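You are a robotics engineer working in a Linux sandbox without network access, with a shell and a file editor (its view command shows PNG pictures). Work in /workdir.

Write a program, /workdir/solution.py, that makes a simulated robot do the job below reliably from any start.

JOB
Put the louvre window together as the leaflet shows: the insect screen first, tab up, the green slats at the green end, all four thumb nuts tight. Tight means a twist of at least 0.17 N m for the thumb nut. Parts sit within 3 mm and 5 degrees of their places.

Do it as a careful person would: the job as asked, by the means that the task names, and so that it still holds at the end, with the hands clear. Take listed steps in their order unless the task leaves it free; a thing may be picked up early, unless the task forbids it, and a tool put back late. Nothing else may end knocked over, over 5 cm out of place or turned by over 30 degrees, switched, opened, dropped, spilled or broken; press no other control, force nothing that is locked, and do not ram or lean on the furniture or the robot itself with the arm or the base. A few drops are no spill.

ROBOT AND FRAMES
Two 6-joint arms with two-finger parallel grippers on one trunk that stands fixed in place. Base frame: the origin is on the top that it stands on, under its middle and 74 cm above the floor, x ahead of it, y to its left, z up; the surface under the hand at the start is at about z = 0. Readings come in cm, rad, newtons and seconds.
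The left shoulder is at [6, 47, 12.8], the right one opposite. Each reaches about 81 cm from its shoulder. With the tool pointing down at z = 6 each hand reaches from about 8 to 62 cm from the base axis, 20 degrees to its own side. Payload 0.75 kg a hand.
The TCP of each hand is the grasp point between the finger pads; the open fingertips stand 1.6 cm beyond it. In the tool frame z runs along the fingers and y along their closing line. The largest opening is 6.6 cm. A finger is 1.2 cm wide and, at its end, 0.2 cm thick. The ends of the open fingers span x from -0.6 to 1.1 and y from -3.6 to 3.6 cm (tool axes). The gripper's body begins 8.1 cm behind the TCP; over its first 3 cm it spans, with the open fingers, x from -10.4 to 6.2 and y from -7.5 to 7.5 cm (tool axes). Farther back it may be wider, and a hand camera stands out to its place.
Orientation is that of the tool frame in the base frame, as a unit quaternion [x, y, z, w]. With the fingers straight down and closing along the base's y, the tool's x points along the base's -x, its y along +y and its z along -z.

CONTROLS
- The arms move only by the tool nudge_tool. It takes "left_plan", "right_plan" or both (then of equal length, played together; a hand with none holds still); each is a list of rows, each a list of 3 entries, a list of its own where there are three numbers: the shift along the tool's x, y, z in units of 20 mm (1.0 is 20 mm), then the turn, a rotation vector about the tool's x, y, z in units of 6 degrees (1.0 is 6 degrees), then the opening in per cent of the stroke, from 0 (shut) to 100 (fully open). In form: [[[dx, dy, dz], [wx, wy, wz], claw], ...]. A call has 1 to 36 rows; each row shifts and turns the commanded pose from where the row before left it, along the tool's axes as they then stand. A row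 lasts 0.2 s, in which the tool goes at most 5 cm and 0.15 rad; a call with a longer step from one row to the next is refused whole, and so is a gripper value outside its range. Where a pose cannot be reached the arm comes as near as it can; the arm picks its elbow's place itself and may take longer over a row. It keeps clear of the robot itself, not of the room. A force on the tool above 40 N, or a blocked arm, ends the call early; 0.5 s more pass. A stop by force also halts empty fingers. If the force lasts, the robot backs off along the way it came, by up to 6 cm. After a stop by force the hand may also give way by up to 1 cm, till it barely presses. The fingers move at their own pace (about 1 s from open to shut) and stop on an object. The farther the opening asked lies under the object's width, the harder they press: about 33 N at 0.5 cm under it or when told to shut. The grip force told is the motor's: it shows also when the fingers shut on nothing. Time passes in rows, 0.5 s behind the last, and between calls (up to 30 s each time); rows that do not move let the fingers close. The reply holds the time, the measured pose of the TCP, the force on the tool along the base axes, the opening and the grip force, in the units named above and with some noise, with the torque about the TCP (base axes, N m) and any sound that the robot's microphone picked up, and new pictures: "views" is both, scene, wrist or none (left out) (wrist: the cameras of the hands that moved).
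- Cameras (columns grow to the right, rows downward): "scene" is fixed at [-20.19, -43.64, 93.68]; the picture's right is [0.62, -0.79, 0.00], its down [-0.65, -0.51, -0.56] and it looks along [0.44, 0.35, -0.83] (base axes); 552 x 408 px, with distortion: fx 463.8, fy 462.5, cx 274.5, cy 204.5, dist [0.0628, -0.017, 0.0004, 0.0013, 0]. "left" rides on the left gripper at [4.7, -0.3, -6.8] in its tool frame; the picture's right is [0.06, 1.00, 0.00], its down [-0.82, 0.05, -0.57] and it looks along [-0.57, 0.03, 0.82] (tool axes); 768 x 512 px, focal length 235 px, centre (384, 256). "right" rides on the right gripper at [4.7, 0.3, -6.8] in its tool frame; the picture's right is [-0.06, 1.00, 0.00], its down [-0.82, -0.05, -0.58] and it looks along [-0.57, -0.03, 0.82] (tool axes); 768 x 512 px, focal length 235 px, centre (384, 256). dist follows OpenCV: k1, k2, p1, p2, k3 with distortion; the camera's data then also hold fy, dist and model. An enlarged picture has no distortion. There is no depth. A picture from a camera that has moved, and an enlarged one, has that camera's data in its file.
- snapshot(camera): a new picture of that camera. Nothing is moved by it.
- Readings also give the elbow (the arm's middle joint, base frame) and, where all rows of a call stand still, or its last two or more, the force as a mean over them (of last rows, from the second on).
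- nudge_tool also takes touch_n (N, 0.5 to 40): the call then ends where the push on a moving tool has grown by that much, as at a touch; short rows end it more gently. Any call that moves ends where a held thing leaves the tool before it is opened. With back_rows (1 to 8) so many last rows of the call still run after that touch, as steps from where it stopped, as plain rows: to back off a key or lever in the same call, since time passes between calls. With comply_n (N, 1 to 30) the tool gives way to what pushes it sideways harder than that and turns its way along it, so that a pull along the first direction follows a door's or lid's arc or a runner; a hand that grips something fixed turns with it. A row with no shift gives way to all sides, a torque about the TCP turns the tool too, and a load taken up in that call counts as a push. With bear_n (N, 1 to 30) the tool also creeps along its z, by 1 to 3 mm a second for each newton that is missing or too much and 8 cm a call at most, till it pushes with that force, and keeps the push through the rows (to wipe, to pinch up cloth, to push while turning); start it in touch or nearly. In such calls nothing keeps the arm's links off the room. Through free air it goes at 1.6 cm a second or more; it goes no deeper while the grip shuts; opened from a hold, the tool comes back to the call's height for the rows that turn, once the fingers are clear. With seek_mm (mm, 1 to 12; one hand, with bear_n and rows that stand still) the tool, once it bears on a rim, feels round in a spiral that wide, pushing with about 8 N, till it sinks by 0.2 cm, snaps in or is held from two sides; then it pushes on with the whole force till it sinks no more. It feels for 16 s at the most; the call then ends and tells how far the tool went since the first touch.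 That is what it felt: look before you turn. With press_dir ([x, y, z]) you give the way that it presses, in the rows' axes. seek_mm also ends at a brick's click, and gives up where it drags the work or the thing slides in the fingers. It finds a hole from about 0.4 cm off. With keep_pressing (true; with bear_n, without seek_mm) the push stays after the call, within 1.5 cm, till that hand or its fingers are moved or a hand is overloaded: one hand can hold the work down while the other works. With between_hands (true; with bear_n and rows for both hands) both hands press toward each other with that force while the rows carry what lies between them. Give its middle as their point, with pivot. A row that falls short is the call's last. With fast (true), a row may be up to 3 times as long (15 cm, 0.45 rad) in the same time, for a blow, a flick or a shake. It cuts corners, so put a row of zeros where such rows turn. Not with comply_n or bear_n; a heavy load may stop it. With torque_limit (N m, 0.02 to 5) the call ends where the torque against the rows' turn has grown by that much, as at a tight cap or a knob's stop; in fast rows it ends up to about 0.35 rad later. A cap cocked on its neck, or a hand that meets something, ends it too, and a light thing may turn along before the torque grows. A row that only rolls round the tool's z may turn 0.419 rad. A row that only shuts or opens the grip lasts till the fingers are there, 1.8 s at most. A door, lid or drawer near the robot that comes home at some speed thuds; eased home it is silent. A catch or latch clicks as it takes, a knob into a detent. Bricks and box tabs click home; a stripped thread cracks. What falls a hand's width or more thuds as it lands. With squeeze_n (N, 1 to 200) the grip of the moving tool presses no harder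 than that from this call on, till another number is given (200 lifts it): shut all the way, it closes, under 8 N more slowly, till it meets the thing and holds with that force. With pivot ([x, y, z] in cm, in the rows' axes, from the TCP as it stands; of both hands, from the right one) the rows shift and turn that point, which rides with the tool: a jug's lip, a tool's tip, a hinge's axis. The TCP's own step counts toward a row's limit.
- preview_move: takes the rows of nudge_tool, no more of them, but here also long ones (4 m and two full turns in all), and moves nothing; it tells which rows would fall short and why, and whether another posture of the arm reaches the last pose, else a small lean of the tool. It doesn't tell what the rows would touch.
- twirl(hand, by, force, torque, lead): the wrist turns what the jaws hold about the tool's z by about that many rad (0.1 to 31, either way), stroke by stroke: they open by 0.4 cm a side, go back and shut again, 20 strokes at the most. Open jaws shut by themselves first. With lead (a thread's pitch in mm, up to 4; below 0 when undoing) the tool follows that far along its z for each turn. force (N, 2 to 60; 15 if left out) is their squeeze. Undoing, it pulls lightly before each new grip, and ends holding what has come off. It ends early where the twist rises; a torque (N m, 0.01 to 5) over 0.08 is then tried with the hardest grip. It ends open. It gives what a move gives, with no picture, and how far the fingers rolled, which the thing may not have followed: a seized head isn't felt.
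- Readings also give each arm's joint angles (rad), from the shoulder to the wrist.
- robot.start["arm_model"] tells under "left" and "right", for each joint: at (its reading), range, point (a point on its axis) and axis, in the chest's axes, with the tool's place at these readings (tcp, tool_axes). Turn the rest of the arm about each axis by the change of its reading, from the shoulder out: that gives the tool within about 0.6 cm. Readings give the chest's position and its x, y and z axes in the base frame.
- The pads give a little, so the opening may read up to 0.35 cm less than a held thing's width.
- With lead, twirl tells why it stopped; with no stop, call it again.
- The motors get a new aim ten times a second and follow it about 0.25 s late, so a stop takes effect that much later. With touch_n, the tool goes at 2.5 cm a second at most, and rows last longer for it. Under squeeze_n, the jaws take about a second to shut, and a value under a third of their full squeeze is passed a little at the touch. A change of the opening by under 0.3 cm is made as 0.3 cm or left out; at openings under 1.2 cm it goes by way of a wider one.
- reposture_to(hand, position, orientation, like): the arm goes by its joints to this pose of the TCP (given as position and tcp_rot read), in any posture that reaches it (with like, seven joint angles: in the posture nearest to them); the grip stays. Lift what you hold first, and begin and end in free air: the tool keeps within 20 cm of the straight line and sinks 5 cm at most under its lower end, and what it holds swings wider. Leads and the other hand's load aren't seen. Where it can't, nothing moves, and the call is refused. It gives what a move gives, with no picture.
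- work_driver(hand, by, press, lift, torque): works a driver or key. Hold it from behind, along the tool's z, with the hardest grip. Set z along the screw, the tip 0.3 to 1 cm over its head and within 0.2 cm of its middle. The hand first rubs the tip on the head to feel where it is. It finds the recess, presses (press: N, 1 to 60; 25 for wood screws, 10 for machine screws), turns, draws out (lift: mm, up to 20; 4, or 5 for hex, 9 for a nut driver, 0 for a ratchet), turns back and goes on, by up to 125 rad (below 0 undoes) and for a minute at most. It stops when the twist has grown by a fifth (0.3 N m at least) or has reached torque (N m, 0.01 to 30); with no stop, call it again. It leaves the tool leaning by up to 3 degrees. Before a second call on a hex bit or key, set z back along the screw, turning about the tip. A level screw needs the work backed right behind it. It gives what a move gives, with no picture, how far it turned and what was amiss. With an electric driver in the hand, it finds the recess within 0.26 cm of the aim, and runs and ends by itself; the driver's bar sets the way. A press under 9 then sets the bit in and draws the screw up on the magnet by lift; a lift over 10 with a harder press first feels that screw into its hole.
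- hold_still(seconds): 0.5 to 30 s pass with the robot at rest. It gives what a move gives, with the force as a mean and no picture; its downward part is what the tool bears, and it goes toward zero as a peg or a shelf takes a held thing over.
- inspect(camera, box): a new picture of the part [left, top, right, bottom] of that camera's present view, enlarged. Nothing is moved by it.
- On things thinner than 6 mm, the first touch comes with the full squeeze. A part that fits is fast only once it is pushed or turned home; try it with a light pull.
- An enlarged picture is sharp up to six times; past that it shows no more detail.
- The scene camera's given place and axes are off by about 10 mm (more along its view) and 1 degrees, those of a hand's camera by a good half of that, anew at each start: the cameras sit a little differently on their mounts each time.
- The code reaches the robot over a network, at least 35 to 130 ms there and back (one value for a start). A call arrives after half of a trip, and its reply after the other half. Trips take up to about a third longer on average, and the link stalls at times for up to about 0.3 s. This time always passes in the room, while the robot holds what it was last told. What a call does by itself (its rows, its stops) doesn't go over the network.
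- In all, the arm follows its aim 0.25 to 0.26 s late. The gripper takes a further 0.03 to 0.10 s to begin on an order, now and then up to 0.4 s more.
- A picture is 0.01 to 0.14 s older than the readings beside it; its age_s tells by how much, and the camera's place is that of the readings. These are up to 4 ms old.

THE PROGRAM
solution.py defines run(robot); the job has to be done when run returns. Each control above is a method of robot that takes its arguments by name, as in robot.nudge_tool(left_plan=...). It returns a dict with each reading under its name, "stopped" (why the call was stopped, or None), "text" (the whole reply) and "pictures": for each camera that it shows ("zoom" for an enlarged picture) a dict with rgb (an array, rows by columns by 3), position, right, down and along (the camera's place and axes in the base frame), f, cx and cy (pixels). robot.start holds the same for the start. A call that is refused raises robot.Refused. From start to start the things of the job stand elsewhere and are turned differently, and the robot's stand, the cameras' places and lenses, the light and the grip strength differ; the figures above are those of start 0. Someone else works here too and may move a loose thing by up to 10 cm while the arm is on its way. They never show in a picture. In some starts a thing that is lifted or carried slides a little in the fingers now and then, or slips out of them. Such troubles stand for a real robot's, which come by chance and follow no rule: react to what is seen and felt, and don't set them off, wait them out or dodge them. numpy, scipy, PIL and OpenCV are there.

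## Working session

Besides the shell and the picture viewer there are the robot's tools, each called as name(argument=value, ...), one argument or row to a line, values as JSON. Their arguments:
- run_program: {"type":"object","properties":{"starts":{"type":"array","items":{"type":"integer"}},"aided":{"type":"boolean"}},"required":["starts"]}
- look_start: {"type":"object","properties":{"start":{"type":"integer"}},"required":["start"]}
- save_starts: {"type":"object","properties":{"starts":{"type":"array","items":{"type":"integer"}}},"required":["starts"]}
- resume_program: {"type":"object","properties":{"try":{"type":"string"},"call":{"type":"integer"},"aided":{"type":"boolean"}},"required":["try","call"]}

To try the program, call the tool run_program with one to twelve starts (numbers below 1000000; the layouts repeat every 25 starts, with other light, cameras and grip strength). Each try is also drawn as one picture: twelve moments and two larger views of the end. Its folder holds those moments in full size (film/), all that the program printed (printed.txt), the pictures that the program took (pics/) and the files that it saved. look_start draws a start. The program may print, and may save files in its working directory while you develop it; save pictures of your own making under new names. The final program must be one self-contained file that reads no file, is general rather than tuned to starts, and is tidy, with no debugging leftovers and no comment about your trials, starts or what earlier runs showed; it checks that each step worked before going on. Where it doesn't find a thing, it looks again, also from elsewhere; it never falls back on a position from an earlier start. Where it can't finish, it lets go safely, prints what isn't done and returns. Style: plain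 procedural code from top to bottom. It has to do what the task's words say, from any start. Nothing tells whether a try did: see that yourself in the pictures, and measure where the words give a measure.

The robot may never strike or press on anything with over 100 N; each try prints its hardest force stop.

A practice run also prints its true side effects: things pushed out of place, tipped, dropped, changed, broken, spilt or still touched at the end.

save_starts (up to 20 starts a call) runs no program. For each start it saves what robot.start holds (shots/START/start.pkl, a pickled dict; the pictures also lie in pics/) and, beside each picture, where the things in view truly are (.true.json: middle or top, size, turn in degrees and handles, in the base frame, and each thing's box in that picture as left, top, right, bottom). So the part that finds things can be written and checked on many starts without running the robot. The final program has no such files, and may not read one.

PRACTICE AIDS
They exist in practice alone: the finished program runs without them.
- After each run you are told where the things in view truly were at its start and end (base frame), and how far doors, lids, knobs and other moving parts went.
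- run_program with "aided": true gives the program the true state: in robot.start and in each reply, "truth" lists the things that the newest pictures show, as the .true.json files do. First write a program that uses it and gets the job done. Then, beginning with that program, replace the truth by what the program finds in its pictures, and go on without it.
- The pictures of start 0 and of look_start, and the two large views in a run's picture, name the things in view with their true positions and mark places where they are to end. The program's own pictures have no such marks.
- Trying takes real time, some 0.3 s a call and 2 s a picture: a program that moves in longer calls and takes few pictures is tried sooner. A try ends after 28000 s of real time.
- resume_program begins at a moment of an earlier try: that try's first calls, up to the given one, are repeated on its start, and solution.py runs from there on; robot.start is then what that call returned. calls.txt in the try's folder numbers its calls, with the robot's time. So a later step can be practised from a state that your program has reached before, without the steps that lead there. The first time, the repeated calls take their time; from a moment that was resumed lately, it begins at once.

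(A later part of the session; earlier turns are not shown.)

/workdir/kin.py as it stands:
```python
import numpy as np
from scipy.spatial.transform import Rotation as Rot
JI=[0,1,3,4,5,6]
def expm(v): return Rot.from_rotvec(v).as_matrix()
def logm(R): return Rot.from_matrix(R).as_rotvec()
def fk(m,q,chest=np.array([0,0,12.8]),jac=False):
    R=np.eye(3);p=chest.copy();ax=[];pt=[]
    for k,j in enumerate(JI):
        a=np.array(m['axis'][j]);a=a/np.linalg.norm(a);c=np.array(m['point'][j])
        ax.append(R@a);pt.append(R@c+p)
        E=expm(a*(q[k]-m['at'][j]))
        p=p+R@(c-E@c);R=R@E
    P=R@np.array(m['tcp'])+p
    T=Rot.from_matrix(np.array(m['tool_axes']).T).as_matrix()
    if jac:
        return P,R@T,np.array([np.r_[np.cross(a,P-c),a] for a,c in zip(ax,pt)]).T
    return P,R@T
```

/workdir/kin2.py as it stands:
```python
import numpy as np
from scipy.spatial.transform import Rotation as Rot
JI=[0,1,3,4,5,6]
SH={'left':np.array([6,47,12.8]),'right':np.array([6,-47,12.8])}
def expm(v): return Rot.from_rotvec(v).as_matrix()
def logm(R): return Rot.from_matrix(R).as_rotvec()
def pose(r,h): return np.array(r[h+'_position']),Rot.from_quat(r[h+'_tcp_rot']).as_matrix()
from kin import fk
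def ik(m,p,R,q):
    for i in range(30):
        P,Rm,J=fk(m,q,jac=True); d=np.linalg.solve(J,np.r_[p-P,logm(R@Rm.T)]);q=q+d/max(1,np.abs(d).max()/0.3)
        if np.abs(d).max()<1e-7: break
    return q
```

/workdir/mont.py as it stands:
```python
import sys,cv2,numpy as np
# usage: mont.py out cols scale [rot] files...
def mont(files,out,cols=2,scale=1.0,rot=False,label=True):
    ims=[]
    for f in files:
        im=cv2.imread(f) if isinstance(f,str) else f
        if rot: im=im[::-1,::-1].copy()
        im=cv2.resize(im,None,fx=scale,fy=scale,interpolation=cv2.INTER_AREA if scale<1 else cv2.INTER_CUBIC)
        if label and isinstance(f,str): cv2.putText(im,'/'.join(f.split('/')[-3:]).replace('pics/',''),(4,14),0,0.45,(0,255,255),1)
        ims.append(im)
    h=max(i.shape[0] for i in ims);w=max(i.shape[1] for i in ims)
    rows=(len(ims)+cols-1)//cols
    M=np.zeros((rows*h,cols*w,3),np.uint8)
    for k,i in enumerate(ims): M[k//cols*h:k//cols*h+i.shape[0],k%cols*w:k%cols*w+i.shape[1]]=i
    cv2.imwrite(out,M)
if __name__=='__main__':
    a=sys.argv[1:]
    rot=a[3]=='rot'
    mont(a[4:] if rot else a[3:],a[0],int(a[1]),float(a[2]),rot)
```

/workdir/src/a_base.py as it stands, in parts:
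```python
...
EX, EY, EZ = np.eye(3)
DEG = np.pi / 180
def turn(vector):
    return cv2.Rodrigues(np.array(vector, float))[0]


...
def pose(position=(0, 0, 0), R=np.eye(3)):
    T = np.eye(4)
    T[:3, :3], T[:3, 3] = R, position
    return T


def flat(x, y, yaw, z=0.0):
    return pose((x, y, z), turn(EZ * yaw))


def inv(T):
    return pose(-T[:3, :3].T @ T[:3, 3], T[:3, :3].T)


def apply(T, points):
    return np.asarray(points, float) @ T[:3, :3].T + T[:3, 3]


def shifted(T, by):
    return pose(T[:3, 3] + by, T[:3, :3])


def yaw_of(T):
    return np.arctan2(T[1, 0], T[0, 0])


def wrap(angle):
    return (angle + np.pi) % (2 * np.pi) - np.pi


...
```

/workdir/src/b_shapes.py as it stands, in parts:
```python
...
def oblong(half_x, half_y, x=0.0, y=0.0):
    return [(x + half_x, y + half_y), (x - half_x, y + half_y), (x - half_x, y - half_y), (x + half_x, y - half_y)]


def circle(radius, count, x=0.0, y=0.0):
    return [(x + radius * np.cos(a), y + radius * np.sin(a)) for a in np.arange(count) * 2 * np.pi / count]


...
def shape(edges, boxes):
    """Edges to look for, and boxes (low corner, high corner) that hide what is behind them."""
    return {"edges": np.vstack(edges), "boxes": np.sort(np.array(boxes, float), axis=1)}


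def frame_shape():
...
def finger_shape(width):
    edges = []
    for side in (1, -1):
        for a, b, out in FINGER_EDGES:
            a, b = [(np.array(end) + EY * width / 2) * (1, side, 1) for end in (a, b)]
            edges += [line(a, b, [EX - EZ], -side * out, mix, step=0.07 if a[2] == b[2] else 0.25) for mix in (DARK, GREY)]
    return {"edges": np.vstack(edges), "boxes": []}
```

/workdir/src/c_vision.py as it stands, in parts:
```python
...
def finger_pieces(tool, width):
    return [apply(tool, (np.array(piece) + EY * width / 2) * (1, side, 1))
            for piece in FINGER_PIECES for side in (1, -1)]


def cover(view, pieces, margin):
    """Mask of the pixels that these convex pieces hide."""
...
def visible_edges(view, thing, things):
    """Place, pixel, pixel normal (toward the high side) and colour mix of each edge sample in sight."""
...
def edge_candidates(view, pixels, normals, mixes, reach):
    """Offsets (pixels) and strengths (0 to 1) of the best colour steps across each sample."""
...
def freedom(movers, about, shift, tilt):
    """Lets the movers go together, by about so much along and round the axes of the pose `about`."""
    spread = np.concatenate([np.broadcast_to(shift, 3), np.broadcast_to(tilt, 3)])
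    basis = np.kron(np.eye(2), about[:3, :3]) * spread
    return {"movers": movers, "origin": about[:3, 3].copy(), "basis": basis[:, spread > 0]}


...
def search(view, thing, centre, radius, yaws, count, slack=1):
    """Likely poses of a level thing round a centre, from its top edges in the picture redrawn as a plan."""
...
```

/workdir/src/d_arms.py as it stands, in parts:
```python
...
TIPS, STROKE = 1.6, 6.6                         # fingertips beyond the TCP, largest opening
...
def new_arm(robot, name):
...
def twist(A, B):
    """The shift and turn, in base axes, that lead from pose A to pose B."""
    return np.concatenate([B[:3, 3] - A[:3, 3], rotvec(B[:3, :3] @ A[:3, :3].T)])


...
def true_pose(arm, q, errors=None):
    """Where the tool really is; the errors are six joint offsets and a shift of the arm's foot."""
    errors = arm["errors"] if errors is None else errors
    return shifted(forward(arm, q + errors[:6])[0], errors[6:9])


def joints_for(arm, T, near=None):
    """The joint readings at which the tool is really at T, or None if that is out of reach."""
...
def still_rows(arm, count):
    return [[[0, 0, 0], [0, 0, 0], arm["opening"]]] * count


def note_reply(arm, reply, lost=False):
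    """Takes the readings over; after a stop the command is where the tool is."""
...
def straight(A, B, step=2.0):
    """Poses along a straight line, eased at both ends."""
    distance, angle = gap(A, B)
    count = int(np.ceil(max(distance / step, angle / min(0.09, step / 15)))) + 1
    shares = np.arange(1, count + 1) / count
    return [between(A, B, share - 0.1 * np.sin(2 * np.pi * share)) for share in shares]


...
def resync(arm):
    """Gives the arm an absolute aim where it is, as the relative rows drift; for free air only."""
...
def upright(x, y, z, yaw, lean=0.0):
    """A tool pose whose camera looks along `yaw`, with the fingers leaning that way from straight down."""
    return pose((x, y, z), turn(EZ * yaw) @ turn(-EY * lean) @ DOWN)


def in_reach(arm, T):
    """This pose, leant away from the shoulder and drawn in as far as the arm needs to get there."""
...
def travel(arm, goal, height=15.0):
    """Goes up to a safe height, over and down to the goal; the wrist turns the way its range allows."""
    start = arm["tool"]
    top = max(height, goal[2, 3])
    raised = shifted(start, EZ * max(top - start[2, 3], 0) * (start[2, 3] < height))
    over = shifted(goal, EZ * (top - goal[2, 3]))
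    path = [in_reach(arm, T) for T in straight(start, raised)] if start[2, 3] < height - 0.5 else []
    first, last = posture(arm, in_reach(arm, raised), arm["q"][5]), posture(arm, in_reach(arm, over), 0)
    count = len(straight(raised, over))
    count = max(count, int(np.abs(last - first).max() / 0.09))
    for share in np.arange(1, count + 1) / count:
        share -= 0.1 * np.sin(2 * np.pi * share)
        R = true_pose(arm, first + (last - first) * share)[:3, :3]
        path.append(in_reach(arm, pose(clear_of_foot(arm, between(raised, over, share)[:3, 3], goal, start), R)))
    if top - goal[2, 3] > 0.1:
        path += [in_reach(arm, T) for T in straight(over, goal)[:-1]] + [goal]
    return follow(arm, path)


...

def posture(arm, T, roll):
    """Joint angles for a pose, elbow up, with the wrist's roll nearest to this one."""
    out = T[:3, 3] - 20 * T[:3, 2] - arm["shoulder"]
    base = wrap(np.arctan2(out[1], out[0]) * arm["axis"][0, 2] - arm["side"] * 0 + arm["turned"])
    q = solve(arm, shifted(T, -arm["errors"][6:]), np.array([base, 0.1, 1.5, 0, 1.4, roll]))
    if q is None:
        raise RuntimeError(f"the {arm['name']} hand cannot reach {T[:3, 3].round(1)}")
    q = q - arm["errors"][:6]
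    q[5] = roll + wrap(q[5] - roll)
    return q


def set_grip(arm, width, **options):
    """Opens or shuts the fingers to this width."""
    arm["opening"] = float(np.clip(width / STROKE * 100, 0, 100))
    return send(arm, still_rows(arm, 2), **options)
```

```bash
cd /workdir && python3 - <<'E'
s=open('src/d_arms.py').read()
a=s.index('def posture');b=s.index('def set_grip')
s=s[:a]+'''def posture(arm, T):
    """Joint angles for a pose with the elbow up, or None if that is out of reach."""
    out, sense = T[:3, 3] - 20 * T[:3, 2] - arm["shoulder"], arm["axis"][0, 2]
    bearing, yaw = np.arctan2(out[1], out[0]), np.arctan2(-T[1, 0] - T[0, 1], T[1, 1] - T[0, 0])
    return joints_for(arm, T, np.array([sense * bearing, 0.1, 1.5, 0, 1.4, sense * wrap(bearing - yaw)]))


'''+s[b:]
s=s.replace('''    first, last = posture(arm, in_reach(arm, raised), arm["q"][5]), posture(arm, in_reach(arm, over), 0)
    count = len(straight(raised, over))
    count = max(count, int(np.abs(last - first).max() / 0.09))
''','''    first, last = joints_for(arm, in_reach(arm, raised)), posture(arm, in_reach(arm, over))
    if first is None or last is None:
        raise RuntimeError(f"the {arm['name']} hand has no way to {goal[:3, 3].round(1)}")
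    count = max(len(straight(raised, over)), int(np.abs(last - first).max() / 0.09))
''')
open('src/d_arms.py','w').write(s)
E
cat > src/e_seeing.py <<'E'


# ---------------------------------------------------------------- looking with the hand cameras

def picture_view(picture):
    R = Rotation.from_matrix(np.array([picture["right"], picture["down"], picture["along"]]).T).as_matrix()
    image = cv2.GaussianBlur(np.asarray(picture["rgb"], np.float32), (0, 0), 0.6)
    return {"T": pose(picture["position"], R), "f": picture["f"], "image": image,
            "centre": np.array([picture["cx"], picture["cy"]]) - 0.5, "mask": np.zeros(image.shape[:2], bool)}


def look(*arms):
    """One view from each of these hands, with the pixels that the robot hides masked."""
    reply = arms[0]["robot"].nudge_tool(**{arm["name"] + "_plan": still_rows(arm, 1) for arm in arms}, views="wrist")
    note_reply(arms[0], reply)
    views = []
    for arm in arms:
        view, other = picture_view(reply["pictures"][arm["name"]]), arm["other"]
        view.update(T=arm["tool"] @ arm["mount"], tool=arm["tool"], q=arm["q"], width=arm["width"])
        body = apply(other["tool"], [(x, y, z) for x, y in oblong(7.5, 5.5, -1.5) for z in (-8.1, -20)])
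        view["mask"] = (cover(view, finger_pieces(arm["tool"], arm["width"]), 5)
                        | cover(view, finger_pieces(other["tool"], other["width"]) + [body], 3))
        views.append(view)
    return views


def find_mount(arm, views):
    """Places the camera on its hand by the outline of the fingers in these pictures."""
    fingers, best = {"T": np.eye(4), "shape": finger_shape(views[0]["width"])}, (0.0, arm["mount"])
    for depth in (0, -1, 1):
        T = arm["mount"] @ pose(EZ * depth)
        trial = [dict(view, T=T, mask=np.zeros_like(view["mask"])) for view in views]
        fit(trial, [fingers], [freedom(trial, T, 0.6, 0)], reach=50)
        share = fit(trial, [fingers], [freedom(trial, trial[0]["T"], 0.2, 0.5 * DEG)], reach=8)[0][0]
        best = max(best, (share, trial[0]["T"]), key=lambda item: item[0])
    dev_log("mount", arm["name"], best[0], best[1][:3, 3]) #DEV
    arm["mount"] = best[1]


def viewpoint(target, yaw, dip, distance):
    """The tool pose from which the camera sees the target just below the fingertips."""
    T = upright(0, 0, 0, yaw, np.pi / 2 - dip - 20 * DEG)
    sight = turn(EZ * yaw) @ (np.cos(dip), 0, -np.sin(dip))
    return shifted(T, target - distance * sight - apply(T, (4.7, 0, -6.8)))


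def level_freedom(things, shift, spin):
    return freedom(things, things[0]["T"], (shift, shift, 0), (0, 0, spin))


def merit(result):
    """One figure for a fit: matched edge samples, less the share that any pose would match."""
    return (result[0] - 0.45) * result[1] ** 0.75


def best_fit(view, thing, guesses, others=(), play=(0.15, 0.3 * DEG), reach=12):
    """Tries the thing at each guess; gives the best result, with the poses of the thing and of the camera."""
    best = ((0.0, 0), thing["T"], view["T"])
    for guess in guesses:
        eye, trial = dict(view), dict(thing, T=guess)
        spin = 0 if thing["kind"] == "nut" else 3 * DEG
        freedoms = [level_freedom([trial], 0.6, spin), freedom([eye], view["tool"], *play)]
        result = fit([eye], [trial], freedoms, others, reach)[0]
        if result[1] and (not best[0][1] or merit(result) > merit(best[0])):
            best = (result, trial["T"], eye["T"])
    return best


def frame_in_view(view, frame, known, play):
    """The fit of the frame in one view, tried end for end and a groove's pitch to either side."""
    reach = 24 if play[0] > 0.3 else 12
    best = best_fit(view, frame, [frame["T"]] if known else [], (), play, reach)
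    if best[0][0] < 0.62:
        centre = frame["T"][:2, 3]
        guesses = search(view, frame, centre, 22, np.arange(-90, 90, 4) * DEG, 4, 2)
        best = best_fit(view, frame, guesses + [T @ flat(0, 0, np.pi) for T in guesses], (), play, reach)
    turns = [best[1] @ flat(k * GROOVE_PITCH, 0, end) for k in (0, 1, -1) for end in (0, np.pi)]
    return best_fit(dict(view, T=best[2]), frame, turns, (), play, 6)


def fit_errors(arms, sightings, frame):
    """Solves for the arms' joint offsets, the tilt of their cameras and the frame's place, from sightings of
    the frame: (arm, joint angles, camera pose relative to the frame)."""
    def mount(arm, tilt):
        return pose(EZ * TIPS, turn(tilt)) @ pose(-EZ * TIPS) @ arm["mount"]

    def misses(x):
        out = [x[:24] / np.tile([2 * DEG] * 6 + [0.1] * 3 + [0.4 * DEG] * 3, 2)]
        for arm, q, camera in sightings:
            own = x[:12] if arm is arms[0] else x[12:24]
            seen = flat(*x[24:]) @ camera @ inv(mount(arm, own[9:]))
            out.append(twist(true_pose(arm, q, own[:9]), seen) / ([0.1] * 3 + [0.25 * DEG] * 3))
        return np.concatenate(out)

    x = np.concatenate([np.zeros(24), frame["T"][:2, 3], [yaw_of(frame["T"])]])
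    x = least_squares(misses, x, loss="soft_l1", f_scale=2, x_scale="jac").x
    frame["T"] = flat(*x[24:])
    for arm, own in zip(arms, (x[:12], x[12:24])):
        arm["errors"], arm["tilted mount"] = own[:9], mount(arm, own[9:])
        arm["tool"] = true_pose(arm, arm["q"])
    return np.abs(misses(x)[24:]).reshape(-1, 6).max(1)


def park(arm):
    travel(arm, upright(24, 36 * arm["side"], 22, 0), 20)


def calibrate(arms, frame):
    """Finds the frame, and from views of it in several postures learns how each arm errs."""
    sightings = []
    for arm in arms[::-1]:
        park(arm["other"])
        inward, seen, views = -arm["side"], 0, []
        for yaw, dip, distance in ((0, 70, 31), (90, 60, 30), (45, 45, 38), (90, 40, 42), (0, 55, 27), (125, 60, 30),
                                   (60, 70, 34), (20, 50, 36)):
            if seen == 6:
                break
            goal = viewpoint(frame["T"][:3, 3] + EZ * 5, inward * yaw * DEG, dip * DEG, distance)
            travel(arm, in_reach(arm, goal), 18)
            view = look(arm)[0]
            views.append(view)
            play = (0.2, 0.8 * DEG) if seen > 1 else (0.6, 2.5 * DEG)
            result, place, camera = frame_in_view(view, frame, bool(sightings), play)
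            dev_log("frame seen", arm["name"], result, place[:2, 3], yaw_of(place) / DEG) #DEV
            dev_draw([dict(view, T=camera)], [dict(frame, T=place)]) #DEV
            if result[0] < 0.55 or result[1] < 200:
                continue
            if not sightings:
                frame["T"] = place
            sightings.append((arm, view["q"], inv(place) @ camera))
            seen += 1
            fit_errors(arms, sightings, frame)
        if seen < 3:
            raise RuntimeError("the frame was not found")
        find_mount(arm, views[:4])
    worst = fit_errors(arms, sightings, frame)
    dev_log("calibrated", worst, [(arm["errors"][:6] / DEG, arm["errors"][6:]) for arm in arms], frame["T"][:2, 3], yaw_of(frame["T"]) / DEG) #DEV
    for arm in arms:
        arm["mount"] = arm["tilted mount"]


def wake(robot):
    """The two arms, with their cameras placed by the fingers in the first pictures."""
    arms = [new_arm(robot, name) for name in ("left", "right")]
    for arm, other in zip(arms, arms[::-1]):
        view = dict(picture_view(robot.start["pictures"][arm["name"]]), width=arm["width"])
        arm["other"], arm["mount"] = other, inv(arm["tool"]) @ view["T"]
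        find_mount(arm, [view])
    for arm in arms:
        resync(arm)
    return arms
E
cat > devkit.py <<'E'
import pickle,time,os,json,sys
np.set_printoptions(precision=2,suppress=True,linewidth=250)
DEV=dict(n=0,time=0,calls=0,truth=None,pics=0)
def _fmt(x):
    if isinstance(x,(float,np.floating)): return f'{x:.2f}'
    if isinstance(x,np.ndarray): return '['+' '.join(_fmt(v) for v in x)+']'
    if isinstance(x,(list,tuple)): return '('+' '.join(_fmt(v) for v in x)+')'
    return str(x)
def dev_log(*a):
    with open('log.txt','a') as f: f.write(f"{DEV['calls']:4d} {DEV['time']:6.1f} "+' '.join(_fmt(x) for x in a)+'\n')
def dev_reply(arm,reply):
    DEV['time']=reply.get('time',0);DEV['calls']+=1;DEV['reply']=reply
    if reply.get('truth'): DEV['truth']=reply['truth']
    with open('replies.txt','a') as f: f.write(f"--- {DEV['calls']} {arm['name']} "+' | '.join(l for l in reply['text'].split('\n') if not l.startswith((arm['other']['name']+'_',arm['other']['name']+' joints','chest')))+'\n')
def dev_draw(views,sought,others=(),tag=''):
    os.makedirs('o',exist_ok=True);ims=[]
    for view in views:
        im=(255*(view['image'].clip(0,255)/255)**0.75).astype(np.uint8)[:,:,::-1].copy()
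        im[view['mask']]=im[view['mask']]//4*3+np.array([30,0,0],np.uint8)
        for t in sought:
            P,px,n,m=visible_edges(view,t,list(sought)+list(others))
            if not len(P): continue
            o,s=edge_candidates(view,px,n,m,3);mt=(s*np.exp(-.5*(o/0.8)**2)).max(1)
            for p,k in zip(px,mt): cv2.circle(im,tuple((p*16).astype(int)),12,(0,255,0) if k>.4 else (0,0,255),-1,cv2.LINE_AA,4)
        ims.append(im[::-1,::-1])
    DEV['n']+=1
    cv2.imwrite(f"o/{DEV['calls']:04d}_{DEV['n']%10}{tag}.jpg",np.hstack(ims),[1,92])
def dev_save(name,cell):
    arms=cell['arms'];robot=arms[0]['robot']
    for a in arms: a['robot']=None
    pickle.dump((cell,DEV['calls']),open(f'state_{name}.pkl','wb'))
    for a in arms: a['robot']=robot
    dev_log('SAVED',name)
def dev_load(path,robot):
    cell,DEV['calls']=pickle.load(open(path,'rb'))
    for a in cell['arms']: a['robot']=robot
    return cell
E
cat > build.py <<'E'
import glob,sys,re
final=len(sys.argv)>1 and sys.argv[1]=='final'
parts=[open(f).read() for f in sorted(glob.glob('/workdir/src/[a-y]_*.py'))]
s=''.join(parts)
if final:
    s='\n'.join(l for l in s.split('\n') if '#DEV' not in l)
else:
    s+='\n\n'+open('/workdir/devkit.py').read()
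    if len(sys.argv)>1: s+='\n\n'+open(sys.argv[1]).read()
open('/workdir/solution.py','w').write(s)
compile(s,'solution.py','exec')
E
cat > x1.py <<'E'
def run(robot):
    arms=wake(robot)
    frame=dict(kind='frame',T=flat(31,-5,0),shape=frame_shape())
    calibrate(arms,frame)
    dev_save('cal',dict(arms=arms,frame=frame))
    print(open('log.txt').read())
E
python3 build.py x1.py
```

```text
(no output)
```

run_program(
  starts=[0],
  aided=true,
)

```text
start 0: the program ran to its end; ended at 90 s after 28 calls; force stops 0; side effects: none; picture: runs/014_start0/film.png
truly, at the start (base frame, cm): louvre frame middle [33.8, -4.6, 4.4], turned -90.0 degrees; insect screen middle [32.8, -26.6, 1.0], turned -87.0 degrees; white slat middle [19.1, 20.6, 3.3], turned -93.0 degrees; white slat middle [27.5, 20.2, 3.3], turned -93.0 degrees; white slat middle [31.7, 20.0, 3.3], turned -93.0 degrees; white slat middle [40.1, 19.6, 3.3], turned -93.0 degrees; green slat middle [23.3, 20.4, 3.3], turned -93.0 degrees; green slat middle [35.9, 19.8, 3.3], turned -93.0 degrees; cover strip middle [33.5, -40.0, 1.6], turned -96.0 degrees; cover strip middle [32.9, -46.2, 1.6], turned -96.0 degrees; thumb nut middle [11.8, 23.3, 0.8], turned -134.0 degrees; thumb nut middle [38.9, 38.7, 0.8], turned -74.0 degrees; thumb nut middle [33.8, 36.3, 0.8], turned -80.0 degrees; thumb nut middle [50.6, 24.6, 0.8], turned -155.0 degrees; slat board middle [29.6, 20.1, 0.9], turned -93.0 degrees; leaflet middle [62.9, -14.0, 13.3], turned -93.0 degrees
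truly, at the end (base frame, cm): louvre frame middle [33.8, -4.6, 4.4], turned -90.0 degrees; insect screen middle [32.8, -26.6, 1.0], turned -87.0 degrees; white slat middle [19.1, 20.6, 3.3], turned -93.0 degrees; white slat middle [27.5, 20.2, 3.3], turned -93.0 degrees; white slat middle [31.7, 20.0, 3.3], turned -93.0 degrees; white slat middle [40.1, 19.6, 3.3], turned -93.0 degrees; green slat middle [23.3, 20.4, 3.3], turned -93.0 degrees; green slat middle [35.9, 19.8, 3.3], turned -93.0 degrees; cover strip middle [33.5, -40.0, 1.6], turned -96.0 degrees; cover strip middle [32.9, -46.2, 1.6], turned -96.0 degrees; thumb nut middle [11.8, 23.3, 0.8], turned -134.0 degrees; thumb nut middle [38.9, 38.7, 0.8], turned -74.0 degrees; thumb nut middle [33.8, 36.3, 0.8], turned -80.0 degrees; thumb nut middle [50.6, 24.6, 0.8], turned -155.0 degrees; strip rest middle [33.2, -43.1, 0.6], turned -96.0 degrees; slat board middle [29.6, 20.1, 0.9], turned -93.0 degrees
   0    0.0 mount left 0.77 [5.04 -0.69 -7.29]
   0    0.0 mount right 0.50 [4.80 0.14 -7.39]
   5    7.7 frame seen right (0.78 729) [33.46 -4.42] 1.51
   7   14.7 frame seen right (0.82 570) [33.43 -4.49] 0.95
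   9   19.5 frame seen right (0.82 605) [33.68 -4.56] -0.23
  11   25.5 frame seen right (0.75 654) [33.78 -4.54] -0.25
  13   33.5 frame seen right (0.78 701) [33.92 -4.69] -0.49
  15   41.7 frame seen right (0.82 577) [33.74 -4.59] -0.52
  15   41.7 mount right 0.50 [4.80 0.16 -7.38]
  18   55.1 frame seen left (0.78 653) [33.43 -5.18] -0.29
  20   61.5 frame seen left (0.78 561) [33.27 -4.29] 0.27
  22   66.6 frame seen left (0.79 629) [33.37 -4.25] 0.34
  24   73.0 frame seen left (0.70 619) [33.18 -4.28] 0.33
  26   81.2 frame seen left (0.77 703) [33.41 -4.27] 0.38
  28   89.9 frame seen left (0.74 601) [33.14 -4.37] 0.30
  28   89.9 mount left 0.51 [5.03 -0.70 -7.32]
  28   89.9 calibrated [1.41 0.70 1.05 1.87 1.35 1.11 0.51 0.84 1.20 0.54 0.98 1.37] (([-0.80 0.18 0.10 0.07 3.45 1.06] [0.00 0.05 0.06]) ([0.64 -0.11 -0.21 -0.48 -0.09 1.34] [-0.00 -0.05 0.03])) [33.31 -4.33] 0.36
  28   89.9 SAVED cal
```

```bash
cd /workdir && python3 mont.py v/a.png 3 0.66 runs/014_start0/o/*.jpg; sed -n 3,5p runs/014_start0/replies.txt | cut -c1-700
```

```text
--- 3 left time: 4.9 | left_position: [24.06, 36.1, 21.9] | left_tcp_rot: [0.003, 1.0, 0.0, -0.002] | left_ft_force: [2.7, -2.1, 1.7] | left_torque: [-0.03, -0.12, 0.03] | left_width: 6.59 | left_gripper_force: 0.1 | left_joint angles: [0.539, -0.489, 0.0, 2.068, 0.002, 1.567, 0.534] | left_elbow: [-1.6, 51.5, 42.11] | left joints allow a turn about the tool's z of: [3.491, -2.443]
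--- 4 right time: 6.9 | right_position: [24.98, -4.88, 27.23] | right_tcp_rot: [0.001, 1.0, -0.001, 0.001] | right_ft_force: [-2.6, -5.9, -3.9] | right_torque: [0.07, -0.02, 0.03] | right_width: 6.59 | right_gripper_force: 0.1 | right_joint angles: [1.148, 0.422, 0.0, 0.826, -0.002, 1.894, 1.148] | right_elbow: [13.3, -30.8, 37.7] | right joints allow a turn about the tool's z of: [1.745, -4.189]
--- 5 right time: 7.7 | right_position: [24.93, -4.92, 27.29] | right_tcp_rot: [0.001, 1.0, -0.003, 0.001] | right_ft_force: [-1.9, -7.2, -3.4] | right_mean force: [-2.3, -6.3, -3.96] | right_torque: [0.09, -0.02, 0.03] | right_width: 6.59 | right_gripper_force: 0.2 | right_joint angles: [1.15, 0.426, 0.0, 0.819, -0.003, 1.902, 1.148] | right_elbow: [13.31, -30.71, 37.7] | right joints allow a turn about the tool's z of: [1.745, -4.189]
```

View /workdir/v/a.png

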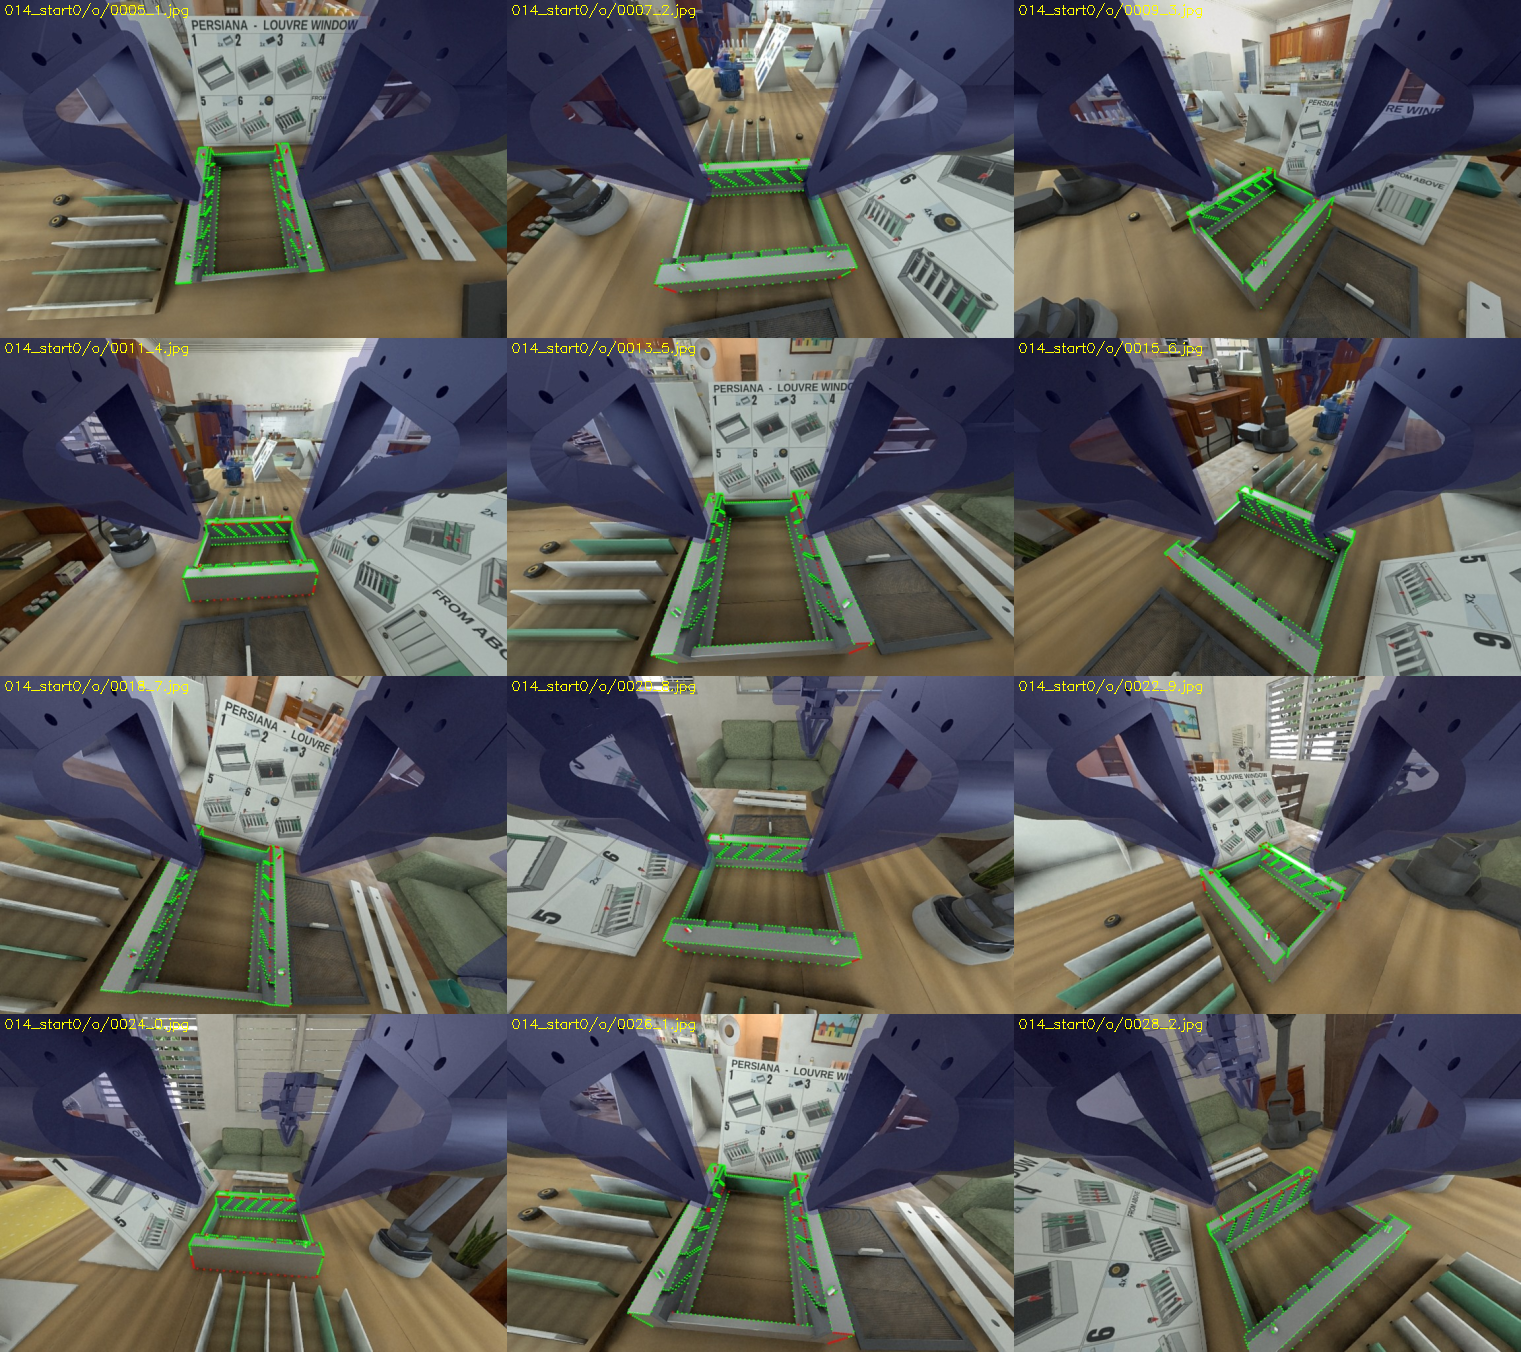

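```bash
cd /workdir && ls && cat build.py && cat src/a_base.py src/b_shapes.py
```

```text
__pycache__
build.py
dev0.py
devkit.py
dv.py
fing.pkl
geo0.py
geo1.py
kin.py
kin2.py
mont.py
pics
runs
shots
solution.py
src
start0
t.py
t_finger.py
t_finger2.py
t_finger3.py
t_off.py
t_search.py
t_shapes.py
tab.py
v
x1.py
import glob,sys,re
final=len(sys.argv)>1 and sys.argv[1]=='final'
parts=[open(f).read() for f in sorted(glob.glob('/workdir/src/[a-y]_*.py'))]
s=''.join(parts)
if final:
    s='\n'.join(l for l in s.split('\n') if '#DEV' not in l)
else:
    s+='\n\n'+open('/workdir/devkit.py').read()
    if len(sys.argv)>1: s+='\n\n'+open(sys.argv[1]).read()
open('/workdir/solution.py','w').write(s)
compile(s,'solution.py','exec')
import cv2
import numpy as np
from scipy.optimize import least_squares
from scipy.spatial.transform import Rotation

# ---------------------------------------------------------------- geometry (cm, rad)

EX, EY, EZ = np.eye(3)
DEG = np.pi / 180


def turn(vector):
    return cv2.Rodrigues(np.array(vector, float))[0]


def rotvec(R):
    return Rotation.from_matrix(R).as_rotvec()


def pose(position=(0, 0, 0), R=np.eye(3)):
    T = np.eye(4)
    T[:3, :3], T[:3, 3] = R, position
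    return T


def flat(x, y, yaw, z=0.0):
    return pose((x, y, z), turn(EZ * yaw))


def inv(T):
    return pose(-T[:3, :3].T @ T[:3, 3], T[:3, :3].T)


def apply(T, points):
    return np.asarray(points, float) @ T[:3, :3].T + T[:3, 3]


def shifted(T, by):
    return pose(T[:3, 3] + by, T[:3, :3])


def yaw_of(T):
    return np.arctan2(T[1, 0], T[0, 0])


def wrap(angle):
    return (angle + np.pi) % (2 * np.pi) - np.pi


def unit(v):
    return v / np.maximum(np.linalg.norm(v, axis=-1, keepdims=True), 1e-9)


def gap(A, B):
    """Distance and angle between two poses."""
    return np.linalg.norm(A[:3, 3] - B[:3, 3]), np.linalg.norm(rotvec(A[:3, :3].T @ B[:3, :3]))


def between(A, B, share):
    R = A[:3, :3] @ turn(rotvec(A[:3, :3].T @ B[:3, :3]) * share)
    return pose(A[:3, 3] + (B[:3, 3] - A[:3, 3]) * share, R)


# ---------------------------------------------------------------- shapes of the parts

# An edge is sought as a step in one of these colour mixes; ANY takes a step of any colour.
ANY, BRIGHT, DARK, GREEN, GREY, BRASS = range(6)
MIXES = np.array([[0, 0, 0], [.1, .3, .6], [-.5, -.3, -.2], [-1.2, 1.2, 0], [-1, 0, 1.3], [1, .3, -1]])

FRAME_L, FRAME_W, FRAME_H = 13.3, 11.0, 7.2     # half length, half width, height; +x is the green end
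BAR_IN, LINER_IN, LINER_FOOT = 8.8, 8.0, 2.3
RAIL_IN, RAIL_H, LEDGE_IN, LEDGE_H = 12.5, 4.45, 7.0, 0.3
STUD_X, STUD_Y, STUD_TOP = 10.0, 9.5, 8.8
GROOVE_PITCH, GROOVE_SLOPE, GROOVE_HALF = 3.9, 50 * DEG, 0.19
GROOVE_END = np.array([11.57, 0, 2.73])         # the bottom of the groove next to the green end
GROOVE_DOWN = np.array([np.cos(GROOVE_SLOPE), 0, -np.sin(GROOVE_SLOPE)])
GROOVE_UP = np.array([np.sin(GROOVE_SLOPE), 0, np.cos(GROOVE_SLOPE)])
MOUTH = (-4.25, -3.3)                           # its lips along the frame, from its bottom
SLAT_HALF = np.array([8.7, 0.15, 2.8])
STRIP_HALF = np.array([13.3, 1.55, 0.4])
SCREEN_L, SCREEN_W, SCREEN_H, SCREEN_RIM = 12.35, 7.85, 0.5, 1.0
TAB_HALF, TAB_TOP = (0.25, 2.0), 1.9
NUT_R, NUT_H, NUT_HUB, NUT_RING, NUT_HOLE = 1.22, 1.6, 0.5, 0.55, 0.3


def line(a, b, faces, inside, mix, outline=False, step=0.5):
    """Sample rows of an edge: place, direction, two face normals, the side that the mix is high on."""
    a, b = np.array(a, float), np.array(b, float)
    count = max(1, round(np.linalg.norm(b - a) / step))
    places = a + np.outer((np.arange(count) + 0.5) / count, b - a)
    rest = np.concatenate([unit(b - a), faces[0], faces[-1], inside, [mix, outline]])
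    return np.hstack([places, np.tile(rest, (count, 1))])


def prism(corners, low, high, mix, step=0.5):
    """The outline edges of an upright prism with corners in counter-clockwise order."""
    corners = [np.array([x, y, 0.0]) for x, y in corners]
    rows = []
    for before, a, b in zip(np.roll(corners, 1, 0), corners, np.roll(corners, -1, 0)):
        out, last = unit(np.cross(b - a, EZ)), unit(np.cross(a - before, EZ))
        rows += [line(a + EZ * high, b + EZ * high, [out, EZ], -out - EZ, mix, True, step),
                 line(a + EZ * low, b + EZ * low, [out, -EZ], EZ - out, mix, True, step),
                 line(a + EZ * low, a + EZ * high, [out, last], -out - last, mix, True, step)]
    return rows


def oblong(half_x, half_y, x=0.0, y=0.0):
    return [(x + half_x, y + half_y), (x - half_x, y + half_y), (x - half_x, y - half_y), (x + half_x, y - half_y)]


def circle(radius, count, x=0.0, y=0.0):
    return [(x + radius * np.cos(a), y + radius * np.sin(a)) for a in np.arange(count) * 2 * np.pi / count]


def painted(corners, z, mix, sign=1, step=0.5):
    """The border of a level patch, with the mix high inside it (or outside, for sign -1)."""
    corners = [np.array([x, y, z]) for x, y in corners]
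    return [line(a, b, [EZ], sign * np.cross(EZ, b - a), mix, False, step)
            for a, b in zip(corners, np.roll(corners, -1, 0))]


def shape(edges, boxes):
    """Edges to look for, and boxes (low corner, high corner) that hide what is behind them."""
    return {"edges": np.vstack(edges), "boxes": np.sort(np.array(boxes, float), axis=1)}


def frame_shape():
    L, W, H = FRAME_L, FRAME_W, FRAME_H
    edges, boxes = [], []
    for s in (1, -1):
        side, bar, liner = s * EY, s * BAR_IN, s * LINER_IN
        boxes += [[(-L, liner, 0), (L, s * W, H)], [(-L, s * LEDGE_IN, 0), (L, liner, LEDGE_H)],
                  [(s * RAIL_IN, -LINER_IN, 0), (s * L, LINER_IN, RAIL_H)]]
        edges += [line((-L, s * W, H), (L, s * W, H), [EZ, side], -side, ANY),
                  line((-L, bar, H), (L, bar, H), [EZ], side, BRIGHT),
                  line((-L, s * W, 0), (L, s * W, 0), [side], EZ, ANY, step=1.5),
                  line((-RAIL_IN, liner, LINER_FOOT), (RAIL_IN, liner, LINER_FOOT), [-side], EZ, DARK, step=1),
                  line((-RAIL_IN, s * LEDGE_IN, LEDGE_H), (RAIL_IN, s * LEDGE_IN, LEDGE_H), [EZ], side, GREY, step=1)]
        for e in (1, -1):
            end = e * EX
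            edges += [line((e * L, bar, H), (e * L, s * W, H), [EZ, end], -end, ANY, step=0.25),
                      line((e * L, liner, H), (e * L, bar, H), [EZ, end], -end, ANY, True, 0.25),
                      line((e * L, s * W, 0), (e * L, s * W, H), [side, end], -end - side, ANY, True),
                      line((e * L, liner, RAIL_H), (e * L, liner, H), [-side, end], side - end, ANY, True)]
            edges += prism(circle(0.29, 8, e * STUD_X, s * STUD_Y), H + 0.2, STUD_TOP - 0.1, ANY, 0.35)[2::3]
        lip = L
        for k in range(6):
            foot = GROOVE_END + (-k * GROOVE_PITCH, liner, 0)
            for w in (1, -1):
                wall = foot + w * GROOVE_HALF * GROOVE_UP
                edges.append(line(wall, wall - 5.2 * GROOVE_DOWN, [-side], -w * GROOVE_UP, DARK, step=0.7))
            x = foot[0] + MOUTH[1]
            edges += [line((x, liner, H), (x, bar, H), [EZ], EX, ANY, step=0.25),
                      line((x, liner, H), (lip, liner, H), [EZ, -side], side, ANY)]
            lip = foot[0] + MOUTH[0]
    for e, mix in ((1, GREEN), (-1, GREY)):
        for x, face in ((e * L, e * EX), (e * RAIL_IN, -e * EX)):
            edges.append(line((x, -LINER_IN, RAIL_H), (x, LINER_IN, RAIL_H), [EZ, face], -face - EZ, mix, True))
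    edges += [line((L, -LINER_IN, 0), (L, LINER_IN, 0), [EX], EZ, GREEN, step=1)]
    return shape(edges, boxes)


def screen_shape():
    edges = prism(oblong(SCREEN_L, SCREEN_W), 0, SCREEN_H, ANY)
    edges += prism(oblong(*TAB_HALF), SCREEN_H, TAB_TOP, BRIGHT, 0.25)
    edges += [line((e * TAB_HALF[0], -TAB_HALF[1], SCREEN_H), (e * TAB_HALF[0], TAB_HALF[1], SCREEN_H),
                   [e * EX], EZ, BRIGHT, step=0.25) for e in (1, -1)]
    return shape(edges, [[(-SCREEN_L, -SCREEN_W, 0), (SCREEN_L, SCREEN_W, SCREEN_H)],
                         [(-TAB_HALF[0], -TAB_HALF[1], 0), (*TAB_HALF, TAB_TOP)]])


def slat_shape(mix):
    x, y, z = SLAT_HALF
    return shape(prism(oblong(x, y), -z, z, mix, 0.4), [[-SLAT_HALF, SLAT_HALF]])


def strip_shape():
    x, y, z = STRIP_HALF
    edges = prism(oblong(x, y), -z, z, BRIGHT, 0.4)
    for e in (1, -1):
        edges += painted(circle(0.37, 10, e * STUD_X), z, DARK)
    return shape(edges, [[-STRIP_HALF, STRIP_HALF]])


def nut_shape():
    edges = prism(circle(NUT_R, 20), NUT_HUB, NUT_H, DARK)
    edges += painted(circle(NUT_RING, 20), NUT_H, BRASS) + painted(circle(NUT_HOLE, 12), NUT_H, BRASS, -1)
    return shape(edges, [[(-0.85, -0.85, NUT_HUB), (0.85, 0.85, NUT_H)]])


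# One finger, with y counted outward from its tip's inner face: the edges of its outline, and convex pieces.
FINGER_EDGES = [((0.73, 0.23, 1.6), (1.55, 1.94, -2.36), EY), ((0.6, -0.03, 1.6), (-0.23, -0.03, 1.6), -EY),
                ((-0.23, -0.03, 1.6), (-2.36, 0.57, -4.34), -EY)]
FINGER_PIECES = [
    [(0.6, -0.03, 1.6), (-0.23, -0.03, 1.6), (0.73, 0.23, 1.6), (1.74, 0.45, -3.3), (1.74, 2.35, -3.3),
     (-2.9, 0.7, -5.8), (-2.9, 2.5, -5.8), (1.3, 0.7, -6), (1.3, 2.5, -6)],
    [(x, y, z) for y in (0.55, 2.5) for x, z in ((1.2, -3.3), (1.95, -4.1), (2.3, -4.8), (2.3, -5.5), (2, -6.1), (0, -6))],
    [(x, y, z) for x in (-2.2, 2) for y in (0.65, 2.5) for z in (-5.9, -8.1)]]


def finger_shape(width):
    edges = []
    for side in (1, -1):
        for a, b, out in FINGER_EDGES:
            a, b = [(np.array(end) + EY * width / 2) * (1, side, 1) for end in (a, b)]
            edges += [line(a, b, [EX - EZ], -side * out, mix, step=0.07 if a[2] == b[2] else 0.25) for mix in (DARK, GREY)]
    return {"edges": np.vstack(edges), "boxes": []}
```

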